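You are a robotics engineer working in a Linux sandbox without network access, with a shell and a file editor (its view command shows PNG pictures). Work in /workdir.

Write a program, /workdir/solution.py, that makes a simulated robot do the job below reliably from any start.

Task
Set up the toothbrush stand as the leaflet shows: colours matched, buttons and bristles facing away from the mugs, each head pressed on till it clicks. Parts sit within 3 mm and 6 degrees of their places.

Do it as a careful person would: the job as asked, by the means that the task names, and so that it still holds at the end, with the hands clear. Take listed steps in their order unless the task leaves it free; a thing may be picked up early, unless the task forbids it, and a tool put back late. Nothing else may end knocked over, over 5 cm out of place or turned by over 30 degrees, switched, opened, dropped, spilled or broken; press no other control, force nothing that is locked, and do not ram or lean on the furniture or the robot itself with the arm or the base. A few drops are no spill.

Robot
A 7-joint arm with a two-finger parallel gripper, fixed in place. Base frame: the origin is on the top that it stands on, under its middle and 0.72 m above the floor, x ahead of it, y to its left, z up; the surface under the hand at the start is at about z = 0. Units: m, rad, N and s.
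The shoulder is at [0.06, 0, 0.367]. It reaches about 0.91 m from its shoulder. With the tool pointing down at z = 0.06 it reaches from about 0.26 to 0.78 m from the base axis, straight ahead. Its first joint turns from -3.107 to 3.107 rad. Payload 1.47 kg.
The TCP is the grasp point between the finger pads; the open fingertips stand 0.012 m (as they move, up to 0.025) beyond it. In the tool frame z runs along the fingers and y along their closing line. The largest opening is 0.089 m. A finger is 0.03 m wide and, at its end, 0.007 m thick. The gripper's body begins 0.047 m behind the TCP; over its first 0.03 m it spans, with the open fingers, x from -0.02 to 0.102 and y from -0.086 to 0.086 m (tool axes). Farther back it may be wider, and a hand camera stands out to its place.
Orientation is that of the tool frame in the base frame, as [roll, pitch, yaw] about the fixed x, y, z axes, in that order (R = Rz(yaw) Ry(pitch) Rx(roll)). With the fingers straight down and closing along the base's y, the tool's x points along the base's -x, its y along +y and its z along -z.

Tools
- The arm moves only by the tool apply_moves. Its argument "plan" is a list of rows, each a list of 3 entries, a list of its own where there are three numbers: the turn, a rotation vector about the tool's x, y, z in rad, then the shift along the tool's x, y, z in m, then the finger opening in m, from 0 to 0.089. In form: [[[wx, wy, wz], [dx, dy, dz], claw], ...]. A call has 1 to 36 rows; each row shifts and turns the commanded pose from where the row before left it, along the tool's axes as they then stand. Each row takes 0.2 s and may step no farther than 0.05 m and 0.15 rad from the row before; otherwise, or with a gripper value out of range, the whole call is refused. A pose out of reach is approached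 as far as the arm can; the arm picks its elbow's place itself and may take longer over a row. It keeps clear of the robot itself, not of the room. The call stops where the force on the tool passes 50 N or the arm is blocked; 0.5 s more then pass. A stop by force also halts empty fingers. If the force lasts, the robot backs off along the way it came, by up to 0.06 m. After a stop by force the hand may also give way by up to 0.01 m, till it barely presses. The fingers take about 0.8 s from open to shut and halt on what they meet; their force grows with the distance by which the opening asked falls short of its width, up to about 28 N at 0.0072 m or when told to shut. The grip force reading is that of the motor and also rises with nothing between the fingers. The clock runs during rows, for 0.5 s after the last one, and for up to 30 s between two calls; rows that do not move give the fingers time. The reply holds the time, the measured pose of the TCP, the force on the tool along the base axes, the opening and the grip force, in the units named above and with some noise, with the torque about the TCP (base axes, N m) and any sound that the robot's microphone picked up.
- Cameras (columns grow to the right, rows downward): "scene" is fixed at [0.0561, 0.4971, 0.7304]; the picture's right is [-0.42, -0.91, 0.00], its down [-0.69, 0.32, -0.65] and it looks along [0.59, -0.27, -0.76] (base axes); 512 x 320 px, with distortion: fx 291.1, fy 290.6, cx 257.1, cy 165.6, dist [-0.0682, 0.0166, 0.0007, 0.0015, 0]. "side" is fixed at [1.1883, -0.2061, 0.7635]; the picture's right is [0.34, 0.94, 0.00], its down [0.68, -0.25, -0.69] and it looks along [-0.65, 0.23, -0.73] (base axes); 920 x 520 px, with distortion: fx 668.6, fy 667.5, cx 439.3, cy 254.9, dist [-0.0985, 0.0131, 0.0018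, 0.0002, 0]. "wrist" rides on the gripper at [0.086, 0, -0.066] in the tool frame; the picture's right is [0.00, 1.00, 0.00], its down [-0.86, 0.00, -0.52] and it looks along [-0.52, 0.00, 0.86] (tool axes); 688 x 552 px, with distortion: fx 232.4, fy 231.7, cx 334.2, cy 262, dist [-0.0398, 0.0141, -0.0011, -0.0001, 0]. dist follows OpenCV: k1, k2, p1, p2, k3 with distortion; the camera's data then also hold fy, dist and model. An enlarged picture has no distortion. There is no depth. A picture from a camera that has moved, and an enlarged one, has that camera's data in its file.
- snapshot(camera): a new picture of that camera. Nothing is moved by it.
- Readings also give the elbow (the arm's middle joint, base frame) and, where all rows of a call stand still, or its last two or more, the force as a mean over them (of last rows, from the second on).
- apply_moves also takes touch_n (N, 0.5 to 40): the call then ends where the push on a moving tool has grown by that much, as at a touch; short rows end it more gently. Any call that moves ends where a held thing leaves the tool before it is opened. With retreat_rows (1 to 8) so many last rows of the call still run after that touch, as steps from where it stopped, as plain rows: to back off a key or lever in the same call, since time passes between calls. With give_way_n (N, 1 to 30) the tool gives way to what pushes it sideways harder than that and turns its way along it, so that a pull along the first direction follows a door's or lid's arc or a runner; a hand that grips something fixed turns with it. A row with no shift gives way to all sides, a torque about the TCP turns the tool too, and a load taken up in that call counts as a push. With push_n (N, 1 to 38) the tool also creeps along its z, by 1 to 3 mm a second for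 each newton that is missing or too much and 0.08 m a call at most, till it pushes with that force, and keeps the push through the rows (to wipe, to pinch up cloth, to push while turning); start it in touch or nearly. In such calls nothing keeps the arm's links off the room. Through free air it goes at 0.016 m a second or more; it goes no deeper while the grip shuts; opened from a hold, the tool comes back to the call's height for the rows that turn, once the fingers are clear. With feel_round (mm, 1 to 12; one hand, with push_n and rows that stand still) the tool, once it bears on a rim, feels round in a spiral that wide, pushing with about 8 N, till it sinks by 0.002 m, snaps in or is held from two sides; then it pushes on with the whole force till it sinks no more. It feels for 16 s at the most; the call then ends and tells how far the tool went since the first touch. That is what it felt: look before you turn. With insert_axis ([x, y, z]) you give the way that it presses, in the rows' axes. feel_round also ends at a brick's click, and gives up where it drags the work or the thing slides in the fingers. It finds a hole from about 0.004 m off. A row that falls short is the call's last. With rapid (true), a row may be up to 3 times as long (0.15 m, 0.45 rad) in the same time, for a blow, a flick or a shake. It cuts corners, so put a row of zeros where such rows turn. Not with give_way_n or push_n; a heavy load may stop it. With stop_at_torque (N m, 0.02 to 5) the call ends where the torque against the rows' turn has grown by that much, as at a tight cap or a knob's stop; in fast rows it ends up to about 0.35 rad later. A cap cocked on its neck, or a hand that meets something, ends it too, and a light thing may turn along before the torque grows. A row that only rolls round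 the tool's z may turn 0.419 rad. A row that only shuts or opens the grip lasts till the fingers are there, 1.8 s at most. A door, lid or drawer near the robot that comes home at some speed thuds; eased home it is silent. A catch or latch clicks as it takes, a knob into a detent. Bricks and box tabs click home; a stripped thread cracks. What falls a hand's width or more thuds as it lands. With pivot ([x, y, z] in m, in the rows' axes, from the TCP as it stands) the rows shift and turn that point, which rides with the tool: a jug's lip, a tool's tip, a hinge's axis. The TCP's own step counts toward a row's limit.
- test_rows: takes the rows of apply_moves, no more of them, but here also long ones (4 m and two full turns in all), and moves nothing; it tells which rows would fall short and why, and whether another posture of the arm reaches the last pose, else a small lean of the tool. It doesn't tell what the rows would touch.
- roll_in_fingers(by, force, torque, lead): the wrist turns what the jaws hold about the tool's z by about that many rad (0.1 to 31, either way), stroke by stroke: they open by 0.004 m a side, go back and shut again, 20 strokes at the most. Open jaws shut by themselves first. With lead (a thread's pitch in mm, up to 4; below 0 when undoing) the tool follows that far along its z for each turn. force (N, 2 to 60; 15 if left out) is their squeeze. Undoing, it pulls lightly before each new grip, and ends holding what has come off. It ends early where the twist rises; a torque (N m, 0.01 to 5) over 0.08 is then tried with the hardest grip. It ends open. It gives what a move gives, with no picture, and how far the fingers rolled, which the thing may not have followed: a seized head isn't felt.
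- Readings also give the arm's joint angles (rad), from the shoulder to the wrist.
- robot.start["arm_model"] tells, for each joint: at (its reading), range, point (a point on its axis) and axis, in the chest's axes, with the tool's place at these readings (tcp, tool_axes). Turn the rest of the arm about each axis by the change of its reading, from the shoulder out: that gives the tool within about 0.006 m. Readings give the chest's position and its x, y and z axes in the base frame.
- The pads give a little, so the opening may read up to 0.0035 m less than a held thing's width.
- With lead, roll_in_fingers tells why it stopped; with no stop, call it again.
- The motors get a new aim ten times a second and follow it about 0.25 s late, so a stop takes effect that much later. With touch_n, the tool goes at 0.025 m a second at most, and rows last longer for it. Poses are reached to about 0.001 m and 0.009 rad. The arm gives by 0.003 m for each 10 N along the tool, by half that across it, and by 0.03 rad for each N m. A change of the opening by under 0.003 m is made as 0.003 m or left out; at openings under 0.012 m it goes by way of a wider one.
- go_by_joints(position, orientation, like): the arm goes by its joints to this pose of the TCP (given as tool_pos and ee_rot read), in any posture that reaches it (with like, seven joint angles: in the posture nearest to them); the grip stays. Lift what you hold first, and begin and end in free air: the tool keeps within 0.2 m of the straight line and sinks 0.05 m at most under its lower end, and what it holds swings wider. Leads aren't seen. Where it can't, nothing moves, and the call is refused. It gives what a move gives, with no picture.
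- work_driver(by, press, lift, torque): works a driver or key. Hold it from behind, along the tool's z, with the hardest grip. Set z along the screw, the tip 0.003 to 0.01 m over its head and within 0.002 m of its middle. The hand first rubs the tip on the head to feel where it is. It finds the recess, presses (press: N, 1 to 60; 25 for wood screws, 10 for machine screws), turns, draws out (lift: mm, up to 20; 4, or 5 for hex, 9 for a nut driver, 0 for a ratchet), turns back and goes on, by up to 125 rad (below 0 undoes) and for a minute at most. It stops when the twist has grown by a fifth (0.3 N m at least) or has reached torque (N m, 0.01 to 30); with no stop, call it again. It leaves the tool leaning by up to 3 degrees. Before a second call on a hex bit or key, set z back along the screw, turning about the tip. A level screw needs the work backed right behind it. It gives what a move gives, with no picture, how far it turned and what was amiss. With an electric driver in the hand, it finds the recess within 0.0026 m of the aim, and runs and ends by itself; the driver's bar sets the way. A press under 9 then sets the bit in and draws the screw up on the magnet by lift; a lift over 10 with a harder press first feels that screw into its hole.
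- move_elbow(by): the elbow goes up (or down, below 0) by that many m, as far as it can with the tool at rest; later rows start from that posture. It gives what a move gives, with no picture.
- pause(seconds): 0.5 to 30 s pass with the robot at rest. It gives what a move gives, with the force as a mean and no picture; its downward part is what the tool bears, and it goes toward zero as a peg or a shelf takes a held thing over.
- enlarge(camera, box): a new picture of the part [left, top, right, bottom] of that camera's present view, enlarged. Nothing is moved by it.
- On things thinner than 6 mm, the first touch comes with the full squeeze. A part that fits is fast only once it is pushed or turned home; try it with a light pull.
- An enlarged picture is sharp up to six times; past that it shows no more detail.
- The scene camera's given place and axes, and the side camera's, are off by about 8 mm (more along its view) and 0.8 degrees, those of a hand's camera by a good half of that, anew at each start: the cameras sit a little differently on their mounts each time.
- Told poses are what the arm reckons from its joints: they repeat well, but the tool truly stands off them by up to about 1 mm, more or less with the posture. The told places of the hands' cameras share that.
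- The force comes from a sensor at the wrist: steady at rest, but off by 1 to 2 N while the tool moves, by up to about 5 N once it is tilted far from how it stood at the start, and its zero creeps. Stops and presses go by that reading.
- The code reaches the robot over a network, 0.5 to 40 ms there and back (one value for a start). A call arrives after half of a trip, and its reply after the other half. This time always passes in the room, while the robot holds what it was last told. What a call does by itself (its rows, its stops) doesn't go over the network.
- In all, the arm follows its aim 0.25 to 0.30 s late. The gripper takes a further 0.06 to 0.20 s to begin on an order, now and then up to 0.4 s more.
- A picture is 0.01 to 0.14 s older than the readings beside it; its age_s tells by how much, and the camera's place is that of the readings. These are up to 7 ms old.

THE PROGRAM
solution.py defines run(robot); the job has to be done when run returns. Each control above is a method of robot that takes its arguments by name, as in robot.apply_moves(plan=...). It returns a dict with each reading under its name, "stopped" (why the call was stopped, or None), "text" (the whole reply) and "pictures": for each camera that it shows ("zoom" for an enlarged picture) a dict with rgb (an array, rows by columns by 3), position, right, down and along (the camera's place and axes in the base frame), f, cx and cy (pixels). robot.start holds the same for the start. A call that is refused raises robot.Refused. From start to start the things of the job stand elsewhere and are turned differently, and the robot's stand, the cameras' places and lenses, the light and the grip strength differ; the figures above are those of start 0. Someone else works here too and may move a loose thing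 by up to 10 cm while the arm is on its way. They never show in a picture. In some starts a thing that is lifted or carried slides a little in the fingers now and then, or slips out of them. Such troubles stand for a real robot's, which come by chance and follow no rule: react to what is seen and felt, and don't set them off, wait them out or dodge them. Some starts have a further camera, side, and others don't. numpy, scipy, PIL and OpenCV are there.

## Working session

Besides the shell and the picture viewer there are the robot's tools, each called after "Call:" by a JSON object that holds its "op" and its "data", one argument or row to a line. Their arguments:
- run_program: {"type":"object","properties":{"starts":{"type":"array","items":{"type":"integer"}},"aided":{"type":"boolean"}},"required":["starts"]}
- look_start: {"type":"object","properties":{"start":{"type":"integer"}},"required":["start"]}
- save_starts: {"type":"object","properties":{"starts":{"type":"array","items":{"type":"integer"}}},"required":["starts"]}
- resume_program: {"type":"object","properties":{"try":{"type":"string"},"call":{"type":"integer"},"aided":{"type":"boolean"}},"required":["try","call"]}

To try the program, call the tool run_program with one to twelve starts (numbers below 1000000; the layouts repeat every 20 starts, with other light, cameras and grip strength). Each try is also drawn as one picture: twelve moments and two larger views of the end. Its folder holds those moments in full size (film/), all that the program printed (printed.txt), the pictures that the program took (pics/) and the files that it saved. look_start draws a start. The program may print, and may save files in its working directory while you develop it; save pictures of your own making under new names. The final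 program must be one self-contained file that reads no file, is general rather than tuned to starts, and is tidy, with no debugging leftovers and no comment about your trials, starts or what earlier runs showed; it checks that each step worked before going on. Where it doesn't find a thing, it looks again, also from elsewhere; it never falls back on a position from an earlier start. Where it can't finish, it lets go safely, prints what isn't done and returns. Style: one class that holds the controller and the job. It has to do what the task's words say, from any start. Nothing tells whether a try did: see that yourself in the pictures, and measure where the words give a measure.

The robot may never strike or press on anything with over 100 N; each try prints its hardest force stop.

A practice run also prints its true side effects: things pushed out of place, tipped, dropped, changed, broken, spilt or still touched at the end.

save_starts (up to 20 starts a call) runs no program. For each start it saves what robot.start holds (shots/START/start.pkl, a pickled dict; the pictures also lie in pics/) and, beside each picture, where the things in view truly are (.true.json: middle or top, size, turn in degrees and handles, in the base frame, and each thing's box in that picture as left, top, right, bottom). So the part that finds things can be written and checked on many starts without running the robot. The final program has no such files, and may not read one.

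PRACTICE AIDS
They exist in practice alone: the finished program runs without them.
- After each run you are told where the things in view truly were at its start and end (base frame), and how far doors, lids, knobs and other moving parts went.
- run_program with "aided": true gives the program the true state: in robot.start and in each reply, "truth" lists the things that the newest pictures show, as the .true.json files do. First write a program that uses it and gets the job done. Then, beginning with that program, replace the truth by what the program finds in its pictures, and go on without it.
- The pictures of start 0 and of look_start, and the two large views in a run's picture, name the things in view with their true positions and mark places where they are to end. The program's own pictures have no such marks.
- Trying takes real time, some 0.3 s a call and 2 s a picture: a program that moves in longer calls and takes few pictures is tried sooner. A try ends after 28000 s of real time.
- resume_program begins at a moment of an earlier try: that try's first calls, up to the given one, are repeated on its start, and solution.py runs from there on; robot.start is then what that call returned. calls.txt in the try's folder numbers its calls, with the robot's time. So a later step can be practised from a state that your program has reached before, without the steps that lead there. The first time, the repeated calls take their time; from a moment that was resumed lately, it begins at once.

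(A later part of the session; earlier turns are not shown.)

View /workdir/v/o.png

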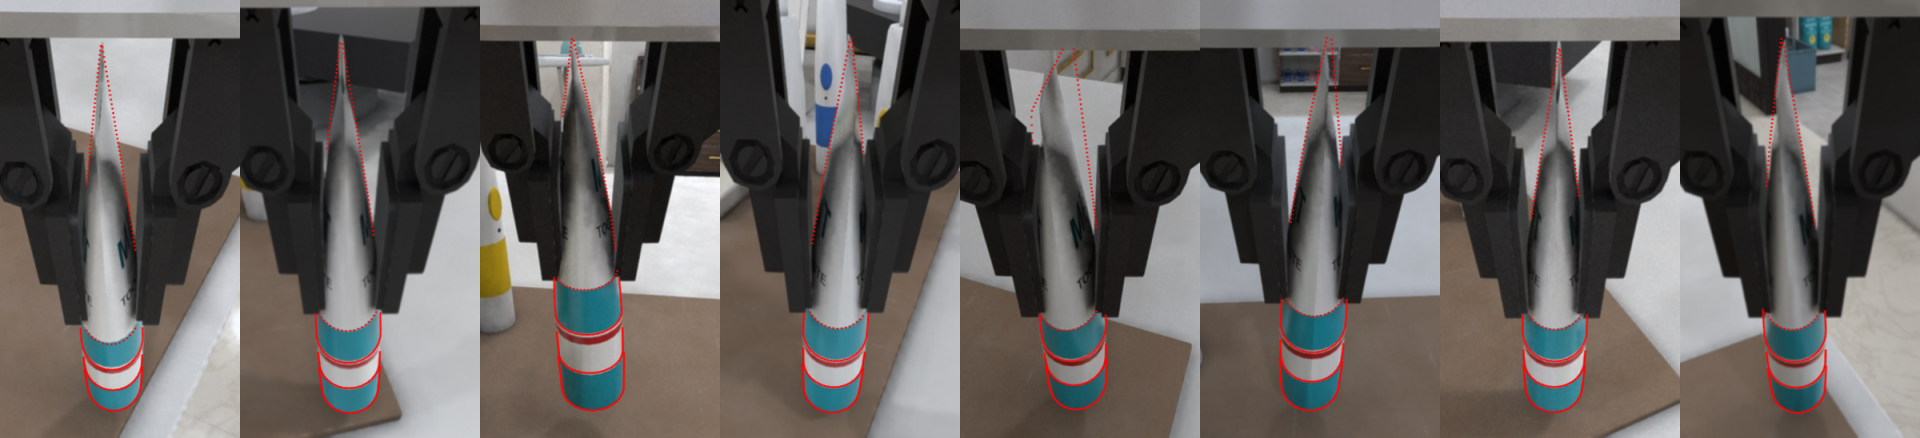

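```bash
cd /workdir && ls && wc -l src/*.py && cat src/a_shapes.py src/b_vision.py
```

```text
build.py
cal0.npy
cal_fixf.npy
cal_freef,sp.npy
cal_freef.npy
d1.txt
d2.txt
dev.py
dry.py
ds.py
h.txt
layouts.pkl
lg.py
lib0.py
m_parts.py
m_rect.py
m_stand.py
mklay.py
mont.py
pics
rp.py
runs
sheet.py
shots
solution.py
src
start0
t1.py
t10.py
t11.py
t2.py
t3.py
t4.py
t5.py
t6.py
t7.py
t8.py
t9.py
v
vis0.py
x_survey.py
  221 src/a_shapes.py
  210 src/b_vision.py
  138 src/c_search.py
  217 src/d_arm.py
   38 src/dbg.py
  125 src/e_look.py
   99 src/f_plan.py
  232 src/g_job.py
    3 src/z_run.py
 1283 total
"""Set up the toothbrush stand in the leaflet's order: mugs, toothpaste, handles, rings, heads.

Every part is a few convex solids whose outlines are fitted to the pictures of the hand camera.
A part's frame has its origin in the middle of its foot and z up; buttons and bristles face -y.
The stand's frame has x along the row, toward the toothpaste, and y toward the mugs.
"""
from functools import lru_cache
from itertools import permutations, product
from types import SimpleNamespace

import cv2
import numpy as np
from scipy.spatial import ConvexHull, cKDTree
from scipy.spatial.transform import Rotation

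MM = 0.001
DEG = np.pi / 180
UP = np.array([0.0, 0.0, 1.0])
OPEN = 0.089
TRIES = 7

COLOURS = ("blue", "pink", "green", "yellow")
# Hue from, hue to (degrees) and least saturation, after white balance.
HUES = {"blue": (200, 240, 0.30), "pink": (318, 368, 0.22), "green": (75, 140, 0.28),
        "yellow": (36, 64, 0.50), "teal": (148, 198, 0.28)}

PLATE = 18 * MM
ROW = (-105 * MM, -35 * MM, 35 * MM, 105 * MM)
PAD_Y = 65 * MM
CUP = (163 * MM, 58 * MM)
SHOULDER, NECK, SHAFT = 122 * MM, 132 * MM, 151 * MM
HEIGHT = {"mug": 72 * MM, "tube": 120 * MM, "handle": SHAFT, "ring": 10 * MM, "head": 76 * MM}


def frame(axes=None, origin=(0, 0, 0)):
    pose = np.eye(4)
    if axes is not None:
        pose[:3, :3] = axes
    pose[:3, 3] = origin
    return pose


def turn(vector):
    return cv2.Rodrigues(np.asarray(vector, float))[0]


def turn_between(a, b):
    """Rotation vector, in the outer axes, that takes pose a to pose b."""
    return Rotation.from_matrix(b[:3, :3] @ a[:3, :3].T).as_rotvec()


def upright(x, y, z, yaw=0.0):
    return frame(turn(UP * yaw), (x, y, z))


def shifted(pose, by):
    return frame(pose[:3, :3], pose[:3, 3] + by)


def raised(pose, by):
    return shifted(pose, UP * by)


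def twisted(pose, twist, about):
    """The pose after a shift and a turn (six numbers) in the frame `about`."""
    return about @ frame(turn(twist[3:]), twist[:3]) @ inverse(about) @ pose


def inverse(pose):
    return frame(pose[:3, :3].T, -pose[:3, :3].T @ pose[:3, 3])


def carry(pose, points):
    return np.asarray(points) @ pose[:3, :3].T + pose[:3, 3]


def wrap(angle, period=2 * np.pi):
    return (angle + period / 2) % period - period / 2


def yaw_of(pose):
    return np.arctan2(pose[1, 0] - pose[0, 1], pose[0, 0] + pose[1, 1])


def tilt_of(pose):
    return np.arccos(np.clip(pose[2, 2], -1, 1))


def pointing(heading, lean):
    """Tool axes with the camera looking toward `heading` and the fingers swung that way by `lean`."""
    return turn(UP * heading) @ np.diag([-1.0, 1.0, -1.0]) @ turn([0, -lean, 0])


def solid(paint, points_mm, traced=True):
    points = np.asarray(points_mm, float) * MM
    hull = ConvexHull(points)
    middle = (points.min(0) + points.max(0)) / 2
    return SimpleNamespace(paint=paint, traced=traced and paint != "red", points=points[hull.vertices],
                           faces=points[hull.simplices], planes=np.unique(hull.equations.round(7), axis=0),
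                           middle=middle, radius=np.linalg.norm(points - middle, axis=1).max())


def oval(half_x, half_y, z, at=(0, 0), count=32):
    angle = np.arange(count) * 2 * np.pi / count
    return np.c_[at[0] + half_x * np.cos(angle), at[1] + half_y * np.sin(angle), np.full(count, z)]


def lathe(paint, *profile, at=(0, 0), traced=True):
    return solid(paint, np.vstack([oval(r, r, z, at) for r, z in profile]), traced)


def block(paint, xs, ys, zs, traced=True):
    return solid(paint, list(product(xs, ys, zs)), traced)


def rounded_block(paint, xs, ys, zs, radius):
    ball = np.array([p for p in product((-1, 0, 1), repeat=3) if any(p)], float)
    ball *= radius / np.linalg.norm(ball, axis=1, keepdims=True)
    corners = product(*[(low + radius, high - radius) for low, high in (xs, ys, zs)])
    return solid(paint, np.vstack([ball + corner for corner in corners]))


def tube_part(paint, *heights):
    shares = (np.array(heights) - 20) / 100
    return solid(paint, np.vstack([oval(14.6 + 7.4 * s, 14.6 * (1 - s ** 1.9) + 0.3 * s, z)
                                   for s, z in zip(shares, heights)]))


@lru_cache(maxsize=None)
def shape_of(kind, colour):
    """The solids of a part, in millimetres; the stand's colour is that of its four places."""
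    if kind == "mug":
        return [lathe(colour, (28.35, 0), (24.5, 70), (22.5, 72))]
    if kind == "ring":
        return [lathe(colour, (9.2, 0), (9.8, 0.6), (9.8, 9.4), (9.2, 10))]
    if kind == "tube":
        return [lathe("teal", (15.1, 0), (15.1, 20)), tube_part("white", 20, 34), tube_part("red", 34, 39),
                tube_part("teal", 39, 48, 57.5), tube_part("white", 57.5, 74, 90, 105, 120)]
    if kind == "handle":
        rim = oval(5.2, 8.7, 0)
        rim[:, 2] = -np.sqrt(13.7 ** 2 - rim[:, 0] ** 2)
        button = np.vstack([rim, oval(4.8, 8.05, -14)])[:, [0, 2, 1]] + [0, 0, 78]
        return [lathe("white", (12.7, 0), (13.6, 1), (13.6, 26)),
                lathe(colour, (13.65, 26), (13.65, 58)),
                lathe("white", (13.6, 58), (13.6, 88), (10.8, 121), (10, 122)),
                lathe("white", (5.1, 122), (5.1, 131.4), (4.5, 132)),
                lathe("steel", (3, 132), (3, 149.5), (1.8, 151)),
                solid(colour, button)]
    if kind == "head":
        return [lathe("white", (6.8, 0), (7.25, 0.5), (7.25, 18), (3.8, 40)),
                lathe("white", (3.8, 40), (3.4, 53)),
                rounded_block("white", (-5.9, 5.9), (-2.5, 2.85), (52, 76), 2.3),
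                block("white", (-4.1, 4.1), (-11.1, -2.5), (54.4, 63.3)),
                block("teal", (-4.1, 4.1), (-11.1, -2.5), (63.3, 66.4)),
                block("white", (-4.1, 4.1), (-11.1, -2.5), (66.4, 74.5))]
    solids = [block("white", (-145, 189), (-25, 101), (-18, 0), traced=False),
              lathe("white", (19.5, 0), (19.5, 14), at=np.divide(CUP, MM), traced=False)]
    for x, paint in zip(np.divide(ROW, MM), colour):
        solids.append(lathe(paint, (23.65, 0), (22.25, 7.2), at=(x, PAD_Y / MM)))
        solids.append(lathe(paint, (17.9, 0), (17.9, 21.4), (17.2, 22.1), at=(x, 0)))
    return solids


def fingertip(opening):
    """How far the fingertips stand beyond the TCP; they swing on links as they close."""
    return np.sqrt(0.055 ** 2 - (opening / 2 - 0.009) ** 2) - 0.030


@lru_cache(maxsize=None)
def hand_shape(opening):
    """The solids of the gripper in the tool frame, the two pads first."""
    tip, half = fingertip(opening) / MM, opening / 2 / MM
    pad = [*product((-13, 13), (0, 7), (1,)), *product((-15, 15), (0, 8), (-3,)), *product((-15, 15), (0, 10), (-37,))]
    knuckle = [*product((-14, 14), (4, 14), (-16,)), *product((-14, 14), (4, 27), (-46,)),
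               *product((-15, 15), (10, 41), (-62,))]
    link = [*product((-15, 15), (10, 41), (-62,)), *product((-15, 15), (30 - half, 55 - half), (-95 - tip,))]
    fingers = [solid("hand", (np.array(points) + [0, half, tip]) * [1, side, 1])
               for points in (pad, knuckle, link) for side in (-1, 1)]
    return fingers + [solid("hand", [*product((-20, 20), (-36, 36), (-45,)), *product((-21, 21), (-54, 54), (-60,)),
                                     *product((-38, 38), (-45, 45), (-150,))]),
                      block("hand", (-64, -30), (-22, 22), (-130, -68))]


CAMERA_BODY = [block("hand", (68, 104), (-15, 15), (-92, -47)),
               solid("hand", [*product((20,), (-6, 6), (-125, -105)), *product((75,), (-6, 6), (-92, -72))])]


@lru_cache(maxsize=None)
def skin_of(kind, colour):
    """Points spread over a part's surface."""
    gap = (8 if kind == "stand" else 4) * MM
    points = []
    for face in np.concatenate([body.faces for body in shape_of(kind, colour)]):
        count = int(np.ptp(face, axis=0).max() / gap) + 1
        a, b = np.triu_indices(count + 1)
        points.append(np.c_[a, b - a, count - b] @ face / count)
    points = np.vstack(points)
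    points = points[np.argsort(-np.hypot(points[:, 0], points[:, 1]) - points[:, 2])]
    return points[np.unique((points // gap).astype(int), axis=0, return_index=True)[1]]


def skin(thing, pose=None):
    return carry(thing.pose if pose is None else pose, skin_of(thing.kind, thing.colour))


def distance_to(solids, points):
    """A lower bound of the least distance from the points to the solids."""
    least = np.inf
    for body in solids:
        near = points[np.linalg.norm(points - body.middle, axis=1) < body.radius + 0.05]
        if len(near):
            least = min(least, (near @ body.planes[:, :3].T + body.planes[:, 3]).max(1).min())
    return least


def new_thing(kind, colour, pose):
    return SimpleNamespace(kind=kind, colour=colour, pose=pose, shape=shape_of(kind, colour),
                           name=f"{colour} {kind}" if colour in COLOURS else kind, seat=None,
                           done=False, tries=0, last=None)


def white_of(rgb):
    """The colour cast of a picture, from its bright and nearly grey pixels."""
    pixels = rgb[::3, ::3].reshape(-1, 3).astype(float) + 1
    level = pixels.mean(1)
    pixels = pixels[(np.ptp(pixels, axis=1) < 0.25 * level) & (level > np.median(level)) & (level < 245)]
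    return np.median(pixels / pixels.mean(1, keepdims=True), axis=0) if len(pixels) else np.ones(3)


def make_view(picture, white):
    """A picture without distortion or colour cast, with its camera's told pose."""
    focal = np.array([picture["f"], picture.get("fy", picture["f"])], float)
    centre = np.array([picture["cx"], picture["cy"]], float)
    rgb = picture["rgb"]
    if picture.get("dist") is not None:
        matrix = np.array([[focal[0], 0, centre[0]], [0, focal[1], centre[1]], [0, 0, 1]])
        rgb = cv2.undistort(rgb, matrix, np.array(picture["dist"], float))
    image = cv2.GaussianBlur((rgb / (255 * white)).astype(np.float32), (0, 0), 0.8)
    hue, saturation, value = cv2.split(cv2.cvtColor(image, cv2.COLOR_RGB2HSV))
    masks = {paint: ((hue - low) % 360 < high - low) & (saturation > least) & (value > 0.1)
             for paint, (low, high, least) in HUES.items()}
    masks["white"] = masks["steel"] = (saturation < 0.16) & (value > 0.27)
    masks["grey"] = saturation * value < 0.16 * np.maximum(value, 0.3)
    axes = Rotation.from_matrix(np.array([picture[k] for k in ("right", "down", "along")]).T).as_matrix()
    told = frame(axes, picture["position"])
    return SimpleNamespace(told=told, pose=told, focal=focal, centre=centre, masks=masks, hand=[],
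                           size=np.array(rgb.shape[1::-1]), lab=cv2.cvtColor(image.clip(0, 1), cv2.COLOR_RGB2Lab))


def depth_in(view, points):
    return (points - view.pose[:3, 3]) @ view.pose[:3, 2]


def project(view, points):
    local = (points - view.pose[:3, 3]) @ view.pose[:3, :3]
    return local[..., :2] / np.maximum(local[..., 2:], MM) * view.focal + view.centre


def rays_of(view, pixels):
    return np.c_[(pixels - view.centre) / view.focal, np.ones(len(pixels))] @ view.pose[:3, :3].T


def in_frame(view, pixels, margin=0):
    return ((pixels >= margin) & (pixels <= view.size - 1 - margin)).all(-1)


def painted(view, paint, pixels):
    index = np.clip(np.rint(pixels), 0, view.size - 1).astype(int)
    return view.masks[paint][index[..., 1], index[..., 0]]


def first_hits(view, pixels, things):
    """For each pixel the thing, the solid and the paint that its ray meets first (-1, -1, "" for none)."""
    rays = rays_of(view, pixels)
    rays /= np.linalg.norm(rays, axis=1, keepdims=True)
    nearest = np.full(len(rays), np.inf)
    which, piece, paint = np.full(len(rays), -1), np.full(len(rays), -1), np.full(len(rays), "", "U8")
    for i, thing in enumerate(things):
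        eye, local = carry(inverse(thing.pose), view.pose[:3, 3]), rays @ thing.pose[:3, :3]
        for j, body in enumerate(thing.shape):
            to = body.middle - eye
            near = np.flatnonzero(to @ to - (local @ to) ** 2 < body.radius ** 2)
            if not len(near):
                continue
            slope = local[near] @ body.planes[:, :3].T
            slope[slope == 0] = 1e-12
            reach = -(body.planes[:, :3] @ eye + body.planes[:, 3]) / slope
            enter = np.where(slope < 0, reach, -np.inf).max(1)
            hit = (enter > 0) & (enter < np.where(slope > 0, reach, np.inf).min(1)) & (enter < nearest[near])
            near = near[hit]
            nearest[near], which[near], piece[near], paint[near] = enter[hit], i, j, body.paint
    return which, piece, paint


def outline(view, thing, others=(), count=60):
    """Points on the thing's visible outlines and colour borders, with outward normals in the picture."""
    points, normals, owner = [np.empty((0, 3))], [np.empty((0, 2))], []
    for j, body in enumerate(thing.shape):
        corners = carry(thing.pose, body.points)
        if not body.traced or depth_in(view, corners).min() < 10 * MM:
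            continue
        pixels = project(view, corners)
        a = cv2.convexHull(pixels.astype(np.float32), returnPoints=False)[:, 0]
        b = np.roll(a, -1)
        sides = pixels[b] - pixels[a]
        lengths = np.linalg.norm(sides, axis=1) + 1e-9
        ends = np.cumsum(lengths)
        gap = max(2.0, ends[-1] / count)
        along = np.arange(gap / 2, ends[-1], gap)
        k = np.searchsorted(ends, along)
        back = ((ends[k] - along) / lengths[k])[:, None]
        points.append(corners[a[k]] * back + corners[b[k]] * (1 - back))
        normals.append(sides[k, ::-1] * [1, -1] / lengths[k, None])
        owner += [j] * len(k)
    points, normals, owner = np.vstack(points), np.vstack(normals), np.array(owner, int)
    pixels = project(view, points)
    which, piece, paint = first_hits(view, np.vstack([pixels - 1.5 * normals, pixels + 1.5 * normals]),
                                     [thing, *view.hand, *others])
    inner, outer = slice(len(pixels)), slice(len(pixels), None)
    keep = (in_frame(view, pixels, 4) & (which[inner] == 0) & (piece[inner] == owner) & (paint[outer] != "hand")
            & ((paint[inner] != paint[outer]) | ((which[outer] > 0) & (paint[inner] == "white"))))
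    return SimpleNamespace(points=points[keep], pixels=pixels[keep], normals=normals[keep],
                           paint=paint[inner][keep], piece=owner[keep])


def tally(views, thing, others=(), slack=1.2 * MM):
    """For each solid: how many outline points show its paint inside and not outside, and how many were tried."""
    hits, counts = np.zeros(len(thing.shape)), np.zeros(len(thing.shape))
    for view in views:
        line = outline(view, thing, others, count=40)
        step = np.maximum(1.5, slack * view.focal[0] / depth_in(view, line.points))[:, None] * line.normals
        for paint in set(line.paint) - {"steel"}:
            own = line.paint == paint
            good = (painted(view, paint, (line.pixels - step)[own])
                    & ~painted(view, paint, (line.pixels + step)[own]))
            np.add.at(hits, line.piece[own], good)
            np.add.at(counts, line.piece[own], 1)
    return hits, counts


def likeness(views, thing, others=()):
    """From 0 to 1: how well the thing's outlines match the pictures."""
    hits, counts = tally(views, thing, others)
    weights = np.array([0.4 if body.paint == "white" else 1.0 for body in thing.shape]) * np.minimum(counts, 12)
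    return float(weights @ (hits / np.maximum(counts, 1)) / max(weights.sum(), 12))


def is_gone(view, thing, others):
    """Whether the picture shows the thing's place well, and other colours there than the thing's."""
    points = skin(thing)
    pixels = project(view, points[::len(points) // 120 + 1])
    pixels = pixels[in_frame(view, pixels, 12)]
    if len(pixels) < 20 or depth_in(view, points).min() < 30 * MM:
        return False
    which, _, paints = first_hits(view, pixels, [thing, *view.hand, *others])
    marks = [mark for paint in set(paints[which == 0]) - {"red"}
             for mark in painted(view, paint, pixels[(which == 0) & (paints == paint)])]
    return len(marks) >= 20 and np.mean(marks) < 0.35


def find_edges(view, line, reach):
    """How far along each normal the picture's edge lies (pixels), and how much to trust it."""
    steps = np.arange(-np.ceil(reach) - 3, np.ceil(reach) + 3.1, 0.5)
    track = line.pixels[:, None] + line.normals[:, None] * steps[:, None]
    lab = cv2.remap(view.lab, track.astype(np.float32), None, cv2.INTER_LINEAR, borderMode=cv2.BORDER_REPLICATE)
    grey = np.isin(line.paint, ("white", "steel"))
    lab[~grey, :, 0] *= 0.3
    slope = np.linalg.norm(lab[:, 2:] - lab[:, :-2], axis=2)
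    inside = np.zeros(track.shape[:2], bool)
    for paint in set(line.paint):
        own = line.paint == paint
        inside[own] = painted(view, "grey" if paint in ("white", "steel") else paint, track[own])
    before, here, after = slope[:, 4:-6], slope[:, 5:-5], slope[:, 6:-4]
    fitting = inside[:, :-12] * np.where(inside[:, 12:], np.where(grey, 0.5, 0.0)[:, None], 1.0)
    trust = (here >= before) * (here >= after) * fitting * np.minimum(here / 5, 1) ** 2
    steps = steps[6:-6]
    best = (np.arange(len(trust)), np.argmax(trust * here ** 0.25 / (1 + (steps / reach) ** 2), axis=1))
    bend = np.minimum(before[best] - 2 * here[best] + after[best], -1e-6)
    return steps[best[1]] + 0.25 * (before[best] - after[best]) / bend, trust[best]


def support(views, thing, others=()):
    """From 0 to 1: how much of the thing's outline lies right on edges of the pictures."""
    marks = [np.zeros(10)]
    for view in views:
        line = outline(view, thing, others)
        if len(line.pixels):
            slack = max(1.0, 0.3 * MM * view.focal[0] / depth_in(view, line.points).mean())
            miss, trust = find_edges(view, line, 2 * slack)
            marks.append(np.minimum(2 * trust, 1) * np.exp(-0.5 * (miss / slack) ** 2))
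    return float(np.concatenate(marks).mean())


def pixel_rates(view, line, about):
    """How each outline point moves along its normal for a twist of the thing in the frame `about`."""
    local = carry(inverse(view.pose), line.points)
    scaled = line.normals * view.focal / local[:, 2:]
    rate = np.c_[scaled, -(scaled * local[:, :2]).sum(1) / local[:, 2]] @ view.pose[:3, :3].T @ about[:3, :3]
    return np.c_[rate, np.cross(carry(inverse(about), line.points), rate)]


def solve_edges(rates, misses, trust, spread, drift, sigma):
    """The robust least-squares step, with the drift so far held back by the spreads `sigma`."""
    step = np.zeros(len(sigma))
    for widen in (4, 2, 1, 1):
        weights = 0.5 * trust / (1 + ((misses - rates @ step) / (widen * spread)) ** 2) ** 2
        normal = rates.T @ (rates * weights[:, None]) + np.diag(sigma ** -2.0)
        step = np.linalg.solve(normal, rates.T @ (weights * misses) - drift / sigma ** 2)
    return step


def fit(views, thing, sigma, others=(), about=None, reach=4 * MM):
    """Move the thing's outlines onto the pictures' edges; `sigma` is its freedom in the frame `about`."""
    first, sigma = thing.pose, np.maximum(sigma, 1e-6)
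    about = first if about is None else about
    drift = np.zeros(6)
    for share in (1, 0.7, 0.45, 0.3, 0.15, 0.1):
        parts = []
        for view in views:
            line = outline(view, thing, others)
            if len(line.pixels):
                span = max(2.5, share * reach * view.focal[0] / depth_in(view, line.points).mean())
                parts.append((pixel_rates(view, line, about @ frame(None, drift[:3])),
                              *find_edges(view, line, span), np.full(len(line.pixels), max(1.0, span / 3))))
        if not parts:
            break
        drift += solve_edges(*map(np.concatenate, zip(*parts)), drift, sigma)
        thing.pose = twisted(first, drift, about)
    return likeness(views, thing, others)
```

```bash
cd /workdir && cat src/c_search.py src/d_arm.py
```

```text
# Where a part must (+1) and must not (-1) show a paint ("own": its colour): millimetres along its
# axis, toward the camera and to both sides.
PROBES = {
    "mug": [("own", 1, 36, 0, 0), ("own", 1, 8, 26, 0), ("own", 1, 36, 0, 20), ("own", 1, 66, -15, 0),
            ("own", -1, 36, 0, 34), ("own", -1, 78, -28, 0), ("own", -1, -5, 32, 0)],
    "ring": [("own", 1, 7, 9, 0), ("own", 1, 9, 0, 7.5), ("own", 1, 9, -7.5, 0),
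             ("own", -1, 7, 0, 15), ("own", -1, 13, -13, 0), ("own", -1, -3, 13, 0)],
    "handle": [("own", 1, 42, 13.5, 0), ("own", 1, 42, 10, 8), ("white", 1, 12, 13.5, 0), ("white", 1, 105, 12, 0),
               ("own", -1, 42, 0, 19), ("own", -1, 12, 13.5, 0)],
    "tube": [("teal", 1, 10, 15, 0), ("teal", 1, 10, 11, 9), ("teal", 1, 48, 14, 0), ("white", 1, 105, 0, 0),
             ("teal", -1, 10, 0, 21), ("teal", -1, -6, 18, 0)],
    "head": [("white", 1, 10, 2, 0), ("white", 1, 2, 4, 0), ("white", 1, 26, 0, 0), ("white", 1, 70, 0, 0),
             ("white", -1, 8, 0, 12), ("white", -1, 36, 0, 12), ("white", -1, -3, 11, 0)]}


def probe_scores(views, thing, feet, axis):
    """How well the part would match the pictures with its foot at each of `feet` and this axis."""
    probes = [(thing.colour if paint == "own" else paint, sign, z * MM, front * MM, way * side * MM)
              for paint, sign, z, front, side in PROBES[thing.kind] for way in ((1, -1) if side else (1,))]
    signs = np.array([probe[1] for probe in probes])
    weights = np.where(signs > 0, 1 / (signs > 0).sum(), -1 / (signs < 0).sum())

    def shows(view, feet, probes):
        front = view.pose[:3, 3] - feet
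        front -= np.outer(front @ axis, axis)
        front /= np.linalg.norm(front, axis=1, keepdims=True) + 1e-9
        side = np.cross(axis, front)
        pixels = [project(view, feet + z * axis + f * front + s * side) for _, _, z, f, s in probes]
        return (np.array([painted(view, probe[0], p) for probe, p in zip(probes, pixels)]),
                np.all([in_frame(view, p) for p in pixels], axis=0), pixels[0])

    needed = min(2, len(views))
    votes = sum(marks[0] & seen for marks, seen, _ in (shows(view, feet, probes[:1]) for view in views))
    live = np.flatnonzero(votes >= needed)
    total, count = np.zeros(len(live)), np.zeros(len(live))
    for view in views:
        marks, seen, pixels = shows(view, feet[live], probes)
        score = np.maximum(weights @ marks, 0)
        seen[score > 0] &= first_hits(view, pixels[score > 0], view.hand)[0] < 0
        total += seen * score ** 2
        count += seen & (score > 0)
    scores = np.zeros(len(feet))
    scores[live] = total / (count + 1)
    return scores


def peaks(scores, points, apart, count):
    found, scores = [], scores.copy()
    while len(found) < count and len(scores) and scores.max() > 0.1:
        found.append(int(scores.argmax()))
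        scores[np.linalg.norm(points - points[found[-1]], axis=1) < apart] = 0
    return found


def best_spin(views, thing, others):
    """Turn a part that has a front about its axis to where it matches best."""
    if thing.kind in ("mug", "ring"):
        return
    first, scores = thing.pose, []
    spins = np.arange(0, 180 if thing.kind == "tube" else 360, 10) * DEG
    for spin in spins:
        thing.pose = first @ upright(0, 0, 0, spin)
        scores.append(tally(views, thing, others, slack=0.8 * MM)[0].sum())
    scores = np.array(scores)
    thing.pose = first @ upright(0, 0, 0, spins[np.argmax(2 * scores + np.roll(scores, 1) + np.roll(scores, -1))])


def find_stand(view, height):
    """The best match for the stand in one picture: its score, pose and order of colours."""
    spots = []
    for colour in COLOURS:
        _, _, stats, middles = cv2.connectedComponentsWithStats(view.masks[colour].astype(np.uint8))
        rays = rays_of(view, middles[1:])
        depth = (height + 7 * MM - view.pose[2, 3]) / np.minimum(rays[:, 2], -1e-3)
        area = stats[1:, cv2.CC_STAT_AREA] * (depth / view.focal[0]) ** 2
        pads = (area > 4e-4) & (area < 6e-3) & (depth < 2)
        spots += list((view.pose[:3, 3] + rays * depth[:, None])[pads])
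    marks = [[(x, PAD_Y, 7 * MM), (x - 14 * MM, PAD_Y, 7 * MM), (x + 14 * MM, PAD_Y, 7 * MM),
              (x - 16 * MM, 0, 18 * MM), (x + 16 * MM, 0, 18 * MM)] for x in ROW]
    blanks = [(x + 35 * MM, y, 0) for x in ROW for y in (PAD_Y / 2, 90 * MM)]
    best = (0.0, None, None)
    for a, b in permutations(spots, 2):
        gap = np.linalg.norm(b - a) / (ROW[1] - ROW[0])
        places = round(gap)
        if not 1 <= places <= 3 or abs(gap - places) > 0.2:
            continue
        for first in range(4 - places):
            pose = upright(*(a + b)[:2] / 2, height, np.arctan2(*(b - a)[1::-1]))
            pose = pose @ frame(None, (-(ROW[first] + ROW[first + places]) / 2, -PAD_Y, 0))
            pixels = project(view, carry(pose, marks))
            shown = {c: (painted(view, c, pixels) & in_frame(view, pixels)).mean(1) for c in COLOURS}
            order = max(permutations(COLOURS), key=lambda o: sum(shown[c][i] for i, c in enumerate(o)))
            score = (0.8 * np.mean([shown[c][i] for i, c in enumerate(order)])
                     + 0.2 * painted(view, "white", project(view, carry(pose, blanks))).mean())
            if score > best[0]:
                best = (score, pose, order)
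    return best


def triangulate(first, second):
    """Points in space from the features that two pictures share."""
    finder = cv2.SIFT_create(contrastThreshold=0.02)
    (keys_a, marks_a), (keys_b, marks_b) = (finder.detectAndCompute((view.lab[..., 0] * 2.55).astype(np.uint8), None)
                                            for view in (first, second))
    if min(len(keys_a), len(keys_b)) < 2:
        return np.empty((0, 3))
    pairs = np.array([(keys_a[a.queryIdx].pt, keys_b[a.trainIdx].pt)
                      for a, b in cv2.BFMatcher().knnMatch(marks_a, marks_b, k=2)
                      if a.distance < 0.7 * b.distance]).reshape(-1, 2, 2)
    along_a, along_b = rays_of(first, pairs[:, 0]), rays_of(second, pairs[:, 1])
    across = np.cross(along_a, along_b)
    depth = (np.cross(second.pose[:3, 3] - first.pose[:3, 3], along_b) * across).sum(1) / ((across ** 2).sum(1) + 1e-12)
    points = first.pose[:3, 3] + along_a * depth[:, None]
    return points[(depth > 0.05) & (depth < 1) & (np.linalg.norm(project(second, points) - pairs[:, 1], axis=1) < 1.2)]


def sheet_through(points):
    """Points over the whole of the flat, upright sheet that most of these lie on: the leaflet."""
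    if len(points) < 8:
        return np.empty((0, 3))
    trios = points[np.random.default_rng(0).integers(len(points), size=(300, 3))]
    normals = np.cross(trios[:, 1] - trios[:, 0], trios[:, 2] - trios[:, 0])
    gaps = np.einsum("ijk,ik->ij", points - trios[:, :1], normals)
    points = points[max(abs(gaps) < 6 * MM * np.linalg.norm(normals, axis=1, keepdims=True), key=np.sum)]
    if len(points) < 8 or np.ptp(points[:, 2]) < 0.04:
        return np.empty((0, 3))
    middle = points.mean(0)
    normal = np.linalg.svd(points - middle, full_matrices=False)[2][2]
    if abs(normal[2]) > 0.7:
        return np.empty((0, 3))
    across = np.cross(normal, UP) / np.linalg.norm(normal[:2])
    rise = np.cross(across, normal) / np.linalg.norm(normal[:2])
    sides = (points - middle) @ across
    return np.array([middle + side * across + (z - middle[2]) * rise
                     for side in np.arange(sides.min() - 0.04, sides.max() + 0.05, 0.012)
                     for z in np.arange(0, points[:, 2].max() + 0.13, 0.012)])


# For each kind: width at the grip, height of the grip's middle and its distance from the fingertips.
GRIPS = {"mug": (52 * MM, 56 * MM, 12 * MM), "tube": (20 * MM, 74 * MM, 12 * MM), "handle": (27 * MM, 97 * MM, 10 * MM),
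         "ring": (19.6 * MM, 6 * MM, 4 * MM), "head": (14.4 * MM, 16 * MM, 6 * MM)}
# The same for a part that lies.
LYING_GRIPS = {"mug": (53 * MM, 42 * MM, 10 * MM), "tube": (31 * MM, 36 * MM, 3 * MM), "handle": (27 * MM, 45 * MM, 3 * MM),
               "ring": (19.6 * MM, 5 * MM, 0), "head": (12 * MM, 30 * MM, 0)}
# How far above its seat a part's foot first meets what takes it.
ENTRY = {"mug": 8 * MM, "tube": 14 * MM, "handle": 22 * MM, "ring": SHAFT - SHOULDER, "head": SHAFT - NECK}
# How far a pose may be off, in shifts and turns: for a part on the mat, a part in its seat and the stand.
STANDING = np.array([5 * MM, 5 * MM, 0, 0, 0, 20 * DEG])
SEATED = np.array([0.7 * MM, 0.7 * MM, 0.5 * MM, 1.5 * DEG, 1.5 * DEG, 8 * DEG])
STEADY = np.array([MM, MM, 0.6 * MM, 0.1 * DEG, 0.1 * DEG, 0.3 * DEG])
STILL = [[0.0] * 3, [0.0] * 3]


class Setback(Exception):
    """A step did not work out; a new look may mend it."""


def grasp_on(kind, heading, lean):
    """The tool's pose in the frame of an upright part that it holds."""
    width, height, depth = GRIPS[kind]
    aside = np.clip(-20 * MM * lean, -6 * MM, 6 * MM) if kind == "ring" else 0
    height = max(height, 2 * MM + depth * np.cos(lean) + (13 * MM - abs(aside)) * abs(np.sin(lean)))
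    return frame(pointing(heading, lean), UP * height) @ frame(None, (aside, 0, depth - fingertip(width)))


@lru_cache(maxsize=None)
def grasps_on(kind, colour):
    """The grasps in which only the pads touch an upright part, and a cost for how awkward each is."""
    headings = {"tube": (0, 180), "handle": range(30, 151, 10)}.get(kind, range(0, 360, 15))
    body, found = hand_shape(GRIPS[kind][0])[2:] + CAMERA_BODY, []
    for heading, lean in product(np.array(headings) * DEG, np.arange(-0.7, 0.71, 0.1)):
        grasp = grasp_on(kind, heading, lean)
        if distance_to(body, carry(inverse(grasp), skin_of(kind, colour))) > MM:
            found.append((4 * lean ** 2 + (0.3 * np.cos(heading) ** 2 if kind in ("handle", "head") else 0), grasp))
    return [np.array(column) for column in zip(*found)]


class ToothbrushStand:
    """The controller of the arm and its camera, and the job."""

    def __init__(self, robot):
        start, model = robot.start, robot.start["arm_model"]
        self.robot = robot
        self.read(start)
        self.grip = OPEN
        chest = frame(np.array(start["chest axes"]).T, start["chest position"])
        self.rest, self.limits = np.array(model["at"]), np.array(model["range"])
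        self.pivots, self.axes = carry(chest, model["point"]), np.array(model["axis"]) @ chest[:3, :3].T
        self.axes /= np.linalg.norm(self.axes, axis=1, keepdims=True)
        self.rest_tool = chest @ frame(Rotation.from_matrix(np.array(model["tool_axes"]).T).as_matrix(), model["tcp"])
        self.white = white_of(start["pictures"]["wrist"]["rgb"])
        self.lens = make_view(start["pictures"]["wrist"], self.white)
        self.mount = inverse(self.tool) @ self.lens.told
        self.correction = np.eye(4)
        self.mat = 8 * MM
        self.stand, self.things = None, []
        self.clutter = self.floor = np.empty((0, 3))
        self.held, self.in_hand = None, None

    # Moving

    def read(self, reply):
        self.reply = reply
        self.tool = frame(Rotation.from_euler("xyz", reply["ee_rot"]).as_matrix(), reply["tool_pos"])
        self.opening, self.force = reply["gripper_width"], np.array(reply["ft_force"])

    def rows_through(self, poses, step):
        """Rows from where the tool is through these poses, none longer than `step`."""
        rows, here = [], self.tool
        for pose in poses:
            spin, shift = turn_between(here, pose), pose[:3, 3] - here[:3, 3]
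            count = int(max(np.linalg.norm(shift) / step, np.linalg.norm(spin) / 0.14)) + 1
            for _ in range(count):
                rows.append([(spin @ here[:3, :3] / count).tolist(), (shift @ here[:3, :3] / count).tolist(), self.grip])
                here = frame(turn(spin / count) @ here[:3, :3], here[:3, 3] + shift / count)
        return rows

    def play(self, rows, **options):
        """Run the rows; returns why they stopped, or None."""
        for first in range(0, len(rows), 36):
            self.read(self.robot.apply_moves(plan=rows[first:first + 36], **options))
            dbg_reply(self, rows, options)  #DBG
            if self.reply["stopped"]:
                return self.reply["stopped"]
        return None

    def move(self, *poses, step=0.03, **options):
        return self.play(self.rows_through(poses, step) + [[*STILL, self.grip]], **options)

        self.grip = float(np.clip(opening, 0, OPEN))
        return self.play([[*STILL, self.grip]] * 3)

    def azimuth(self, pose):
        return np.arctan2(*(pose[:2, 3] - self.pivots[0, :2])[::-1])

    def wrist_turn(self, pose):
        """The turn of the hand from where its camera looks toward the robot: about the last joint's angle."""
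        return wrap(self.azimuth(pose) - np.arctan2(pose[1, 1], pose[0, 1]) - np.pi / 2)

    def postures(self, poses):
        """For each pose: the joint angles with the elbow up, the joints' places and the strain (inf: out of reach)."""
        poses = np.array(poses)
        joints = np.array([[self.azimuth(pose), 0.3, 0, 2.0, 0, 0.9, self.wrist_turn(pose)] for pose in poses])
        for _ in range(20):
            axes, origin = np.tile(np.eye(3), (len(poses), 1, 1)), np.zeros((len(poses), 3))
            places, hinges = [], []
            for i in range(7):
                places.append(axes @ self.pivots[i] + origin)
                hinges.append(axes @ self.axes[i])
                axes = axes @ Rotation.from_rotvec(np.outer(joints[:, i] - self.rest[i], self.axes[i])).as_matrix()
                origin = places[-1] - axes @ self.pivots[i]
            places, hinges = np.stack(places, 1), np.stack(hinges, 1)
            tcp = axes @ self.rest_tool[:3, 3] + origin
            spin = Rotation.from_matrix(poses[:, :3, :3] @ (axes @ self.rest_tool[:3, :3]).transpose(0, 2, 1))
            miss = np.c_[poses[:, :3, 3] - tcp, 0.3 * spin.as_rotvec()]
            rates = np.concatenate([np.cross(hinges, tcp[:, None] - places), 0.3 * hinges], axis=2)
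            rates[:, 2] = 0
            step = (rates @ np.linalg.solve(rates.transpose(0, 2, 1) @ rates + 1e-4 * np.eye(6), miss[..., None]))[..., 0]
            joints = np.clip(joints + step / np.maximum(1, abs(step).max(1, keepdims=True) / 0.5), *self.limits.T)
        places = np.concatenate([places, places[:, 5:6] + hinges[:, 5:6] * np.array([[0.035], [-0.035]])], axis=1)
        elbow, roll, pitch, last = joints[:, 3:].T
        room = np.array([(elbow - 0.62) / 0.5, (3.14 - elbow) / 0.2, (1.75 - abs(roll)) / 0.9, (pitch - 0.12) / 0.3,
                         (2.85 - abs(last)) / 0.7])
        strain = (np.clip(1 - room, 0, None) ** 2).sum(0)
        strain[(room.min(0) < 0) | (np.linalg.norm(miss, axis=1) > MM)] = np.inf
        return joints, places, strain

    # Keeping clear

    def others(self, *left_out):
        return [thing for thing in [self.stand, *self.things]
                if thing is not None and thing.pose is not None and not any(thing is out for out in left_out)]

    def obstacles(self, *left_out):
        return np.vstack([self.clutter, *(skin(thing) for thing in self.others(self.held, *left_out))])

    def hand_room(self, poses, opening, points):
        """The least distance between the hand at these poses and the points or the mat."""
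        solids = hand_shape(round(opening, 3)) + CAMERA_BODY
        corners, least = np.vstack([body.points for body in solids]), np.inf
        for pose in poses:
            near = points[abs(points - carry(pose, (0.02, 0, -0.06))).max(1) < 0.17]
            least = min(least, distance_to(solids, carry(inverse(pose), near)),
                        carry(pose, corners)[:, 2].min() - self.mat + 8 * MM)
        return least

    @staticmethod
    def arm_room(places, points):
        """The least distance between the arm's links and the points."""
        least = np.inf
        points = points[points[:, 2] > places[:, 3:, 2].min() - 0.1]
        for joints in places if len(points) else ():
            for a, b in ((joints[1], joints[3]), (joints[3], joints[5]), (joints[5], joints[6]), joints[7:]):
                share = np.clip((points - a) @ (b - a) / ((b - a) @ (b - a)), 0, 1)
                least = min(least, np.linalg.norm(points - a - np.outer(share, b - a), axis=1).min() - 0.055)
        return least

    def load_room(self, poses, points):
        """The least distance between the held thing and the points."""
        if self.held is None:
            return np.inf
        corners = np.vstack([body.points for body in self.held.shape])
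        return min(min(distance_to(self.held.shape, carry(inverse(pose), points)),
                       carry(pose, corners)[:, 2].min() - self.mat) for pose in np.array(poses) @ self.in_hand)

    def arc(self, goal):
        """Poses from the tool to the goal round the robot's base, with the last joint kept in its range."""
        start, base = self.tool, self.pivots[0] * [1, 1, 0]
        sweep = self.azimuth(goal) - self.azimuth(start)
        spin = sweep - (self.wrist_turn(goal) - self.wrist_turn(start))
        lean = turn_between(start, upright(0, 0, 0, -spin) @ goal)
        near, far = start[:3, 3] - base, turn(-UP * sweep) @ (goal[:3, 3] - base)
        count = int(max(np.linalg.norm(goal[:3, 3] - start[:3, 3]) / 0.02, abs(spin) / 0.11,
                        np.linalg.norm(lean) / 0.08)) + 2
        shares = (1 - np.cos(np.linspace(0, np.pi, count + 1))) / 4 + np.linspace(0, 0.5, count + 1)
        return [frame(turn(UP * spin * s) @ turn(lean * s) @ start[:3, :3],
                      base + turn(UP * sweep * s) @ (near + (far - near) * s)) for s in shares]

    def route(self, goal):
        """The lowest way to the goal that is within reach and keeps clear of everything."""
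        arc, points = self.arc(goal), self.obstacles()
        heights = np.array([pose[2, 3] for pose in arc])
        run = np.r_[0, np.cumsum(np.linalg.norm(np.diff([pose[:2, 3] for pose in arc], axis=0), axis=1))]
        opening = self.opening if self.held else max(self.opening, self.grip)
        best, best_room = None, 4 * MM
        for level, slope in product(np.arange(heights.min(), 0.42, 0.02), (1.0, np.inf)):
            ramps = np.minimum(heights[0] + slope * (run + 1e-9), heights[-1] + slope * (run[-1] - run + 1e-9))
            path = [raised(pose, max(0, min(level, ramp) - z)) for pose, z, ramp in zip(arc, heights, ramps)]
            room = min(self.hand_room(path, opening, points), self.load_room(path, points))
            if room <= best_room:
                continue
            _, places, strain = self.postures(path)
            room = min(room, self.arm_room(places[::2], points))
            if room > best_room and np.isfinite(strain[3:-1]).all():
                best, best_room = path + [goal], room
                if room > 16 * MM:
                    break
        return best

    def travel(self, goal):
        path = self.route(goal)
        if path is None:
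            raise Setback("no clear way for the hand")
        stopped = self.move(*path, step=0.04)
        if stopped:
            raise Setback(f"the move was stopped: {stopped}")

    def unfold(self, goal):
        """Go up, then by the joints to the goal, with the elbow up and the last joint mid-range."""
        self.move(raised(self.tool, max(0, goal[2, 3] - self.tool[2, 3])))
        self.read(self.robot.go_by_joints(position=goal[:3, 3].tolist(), like=self.postures([goal])[0][0].tolist(),
                                          orientation=Rotation.from_matrix(goal[:3, :3]).as_euler("xyz").tolist()))
        self.move(goal)
```

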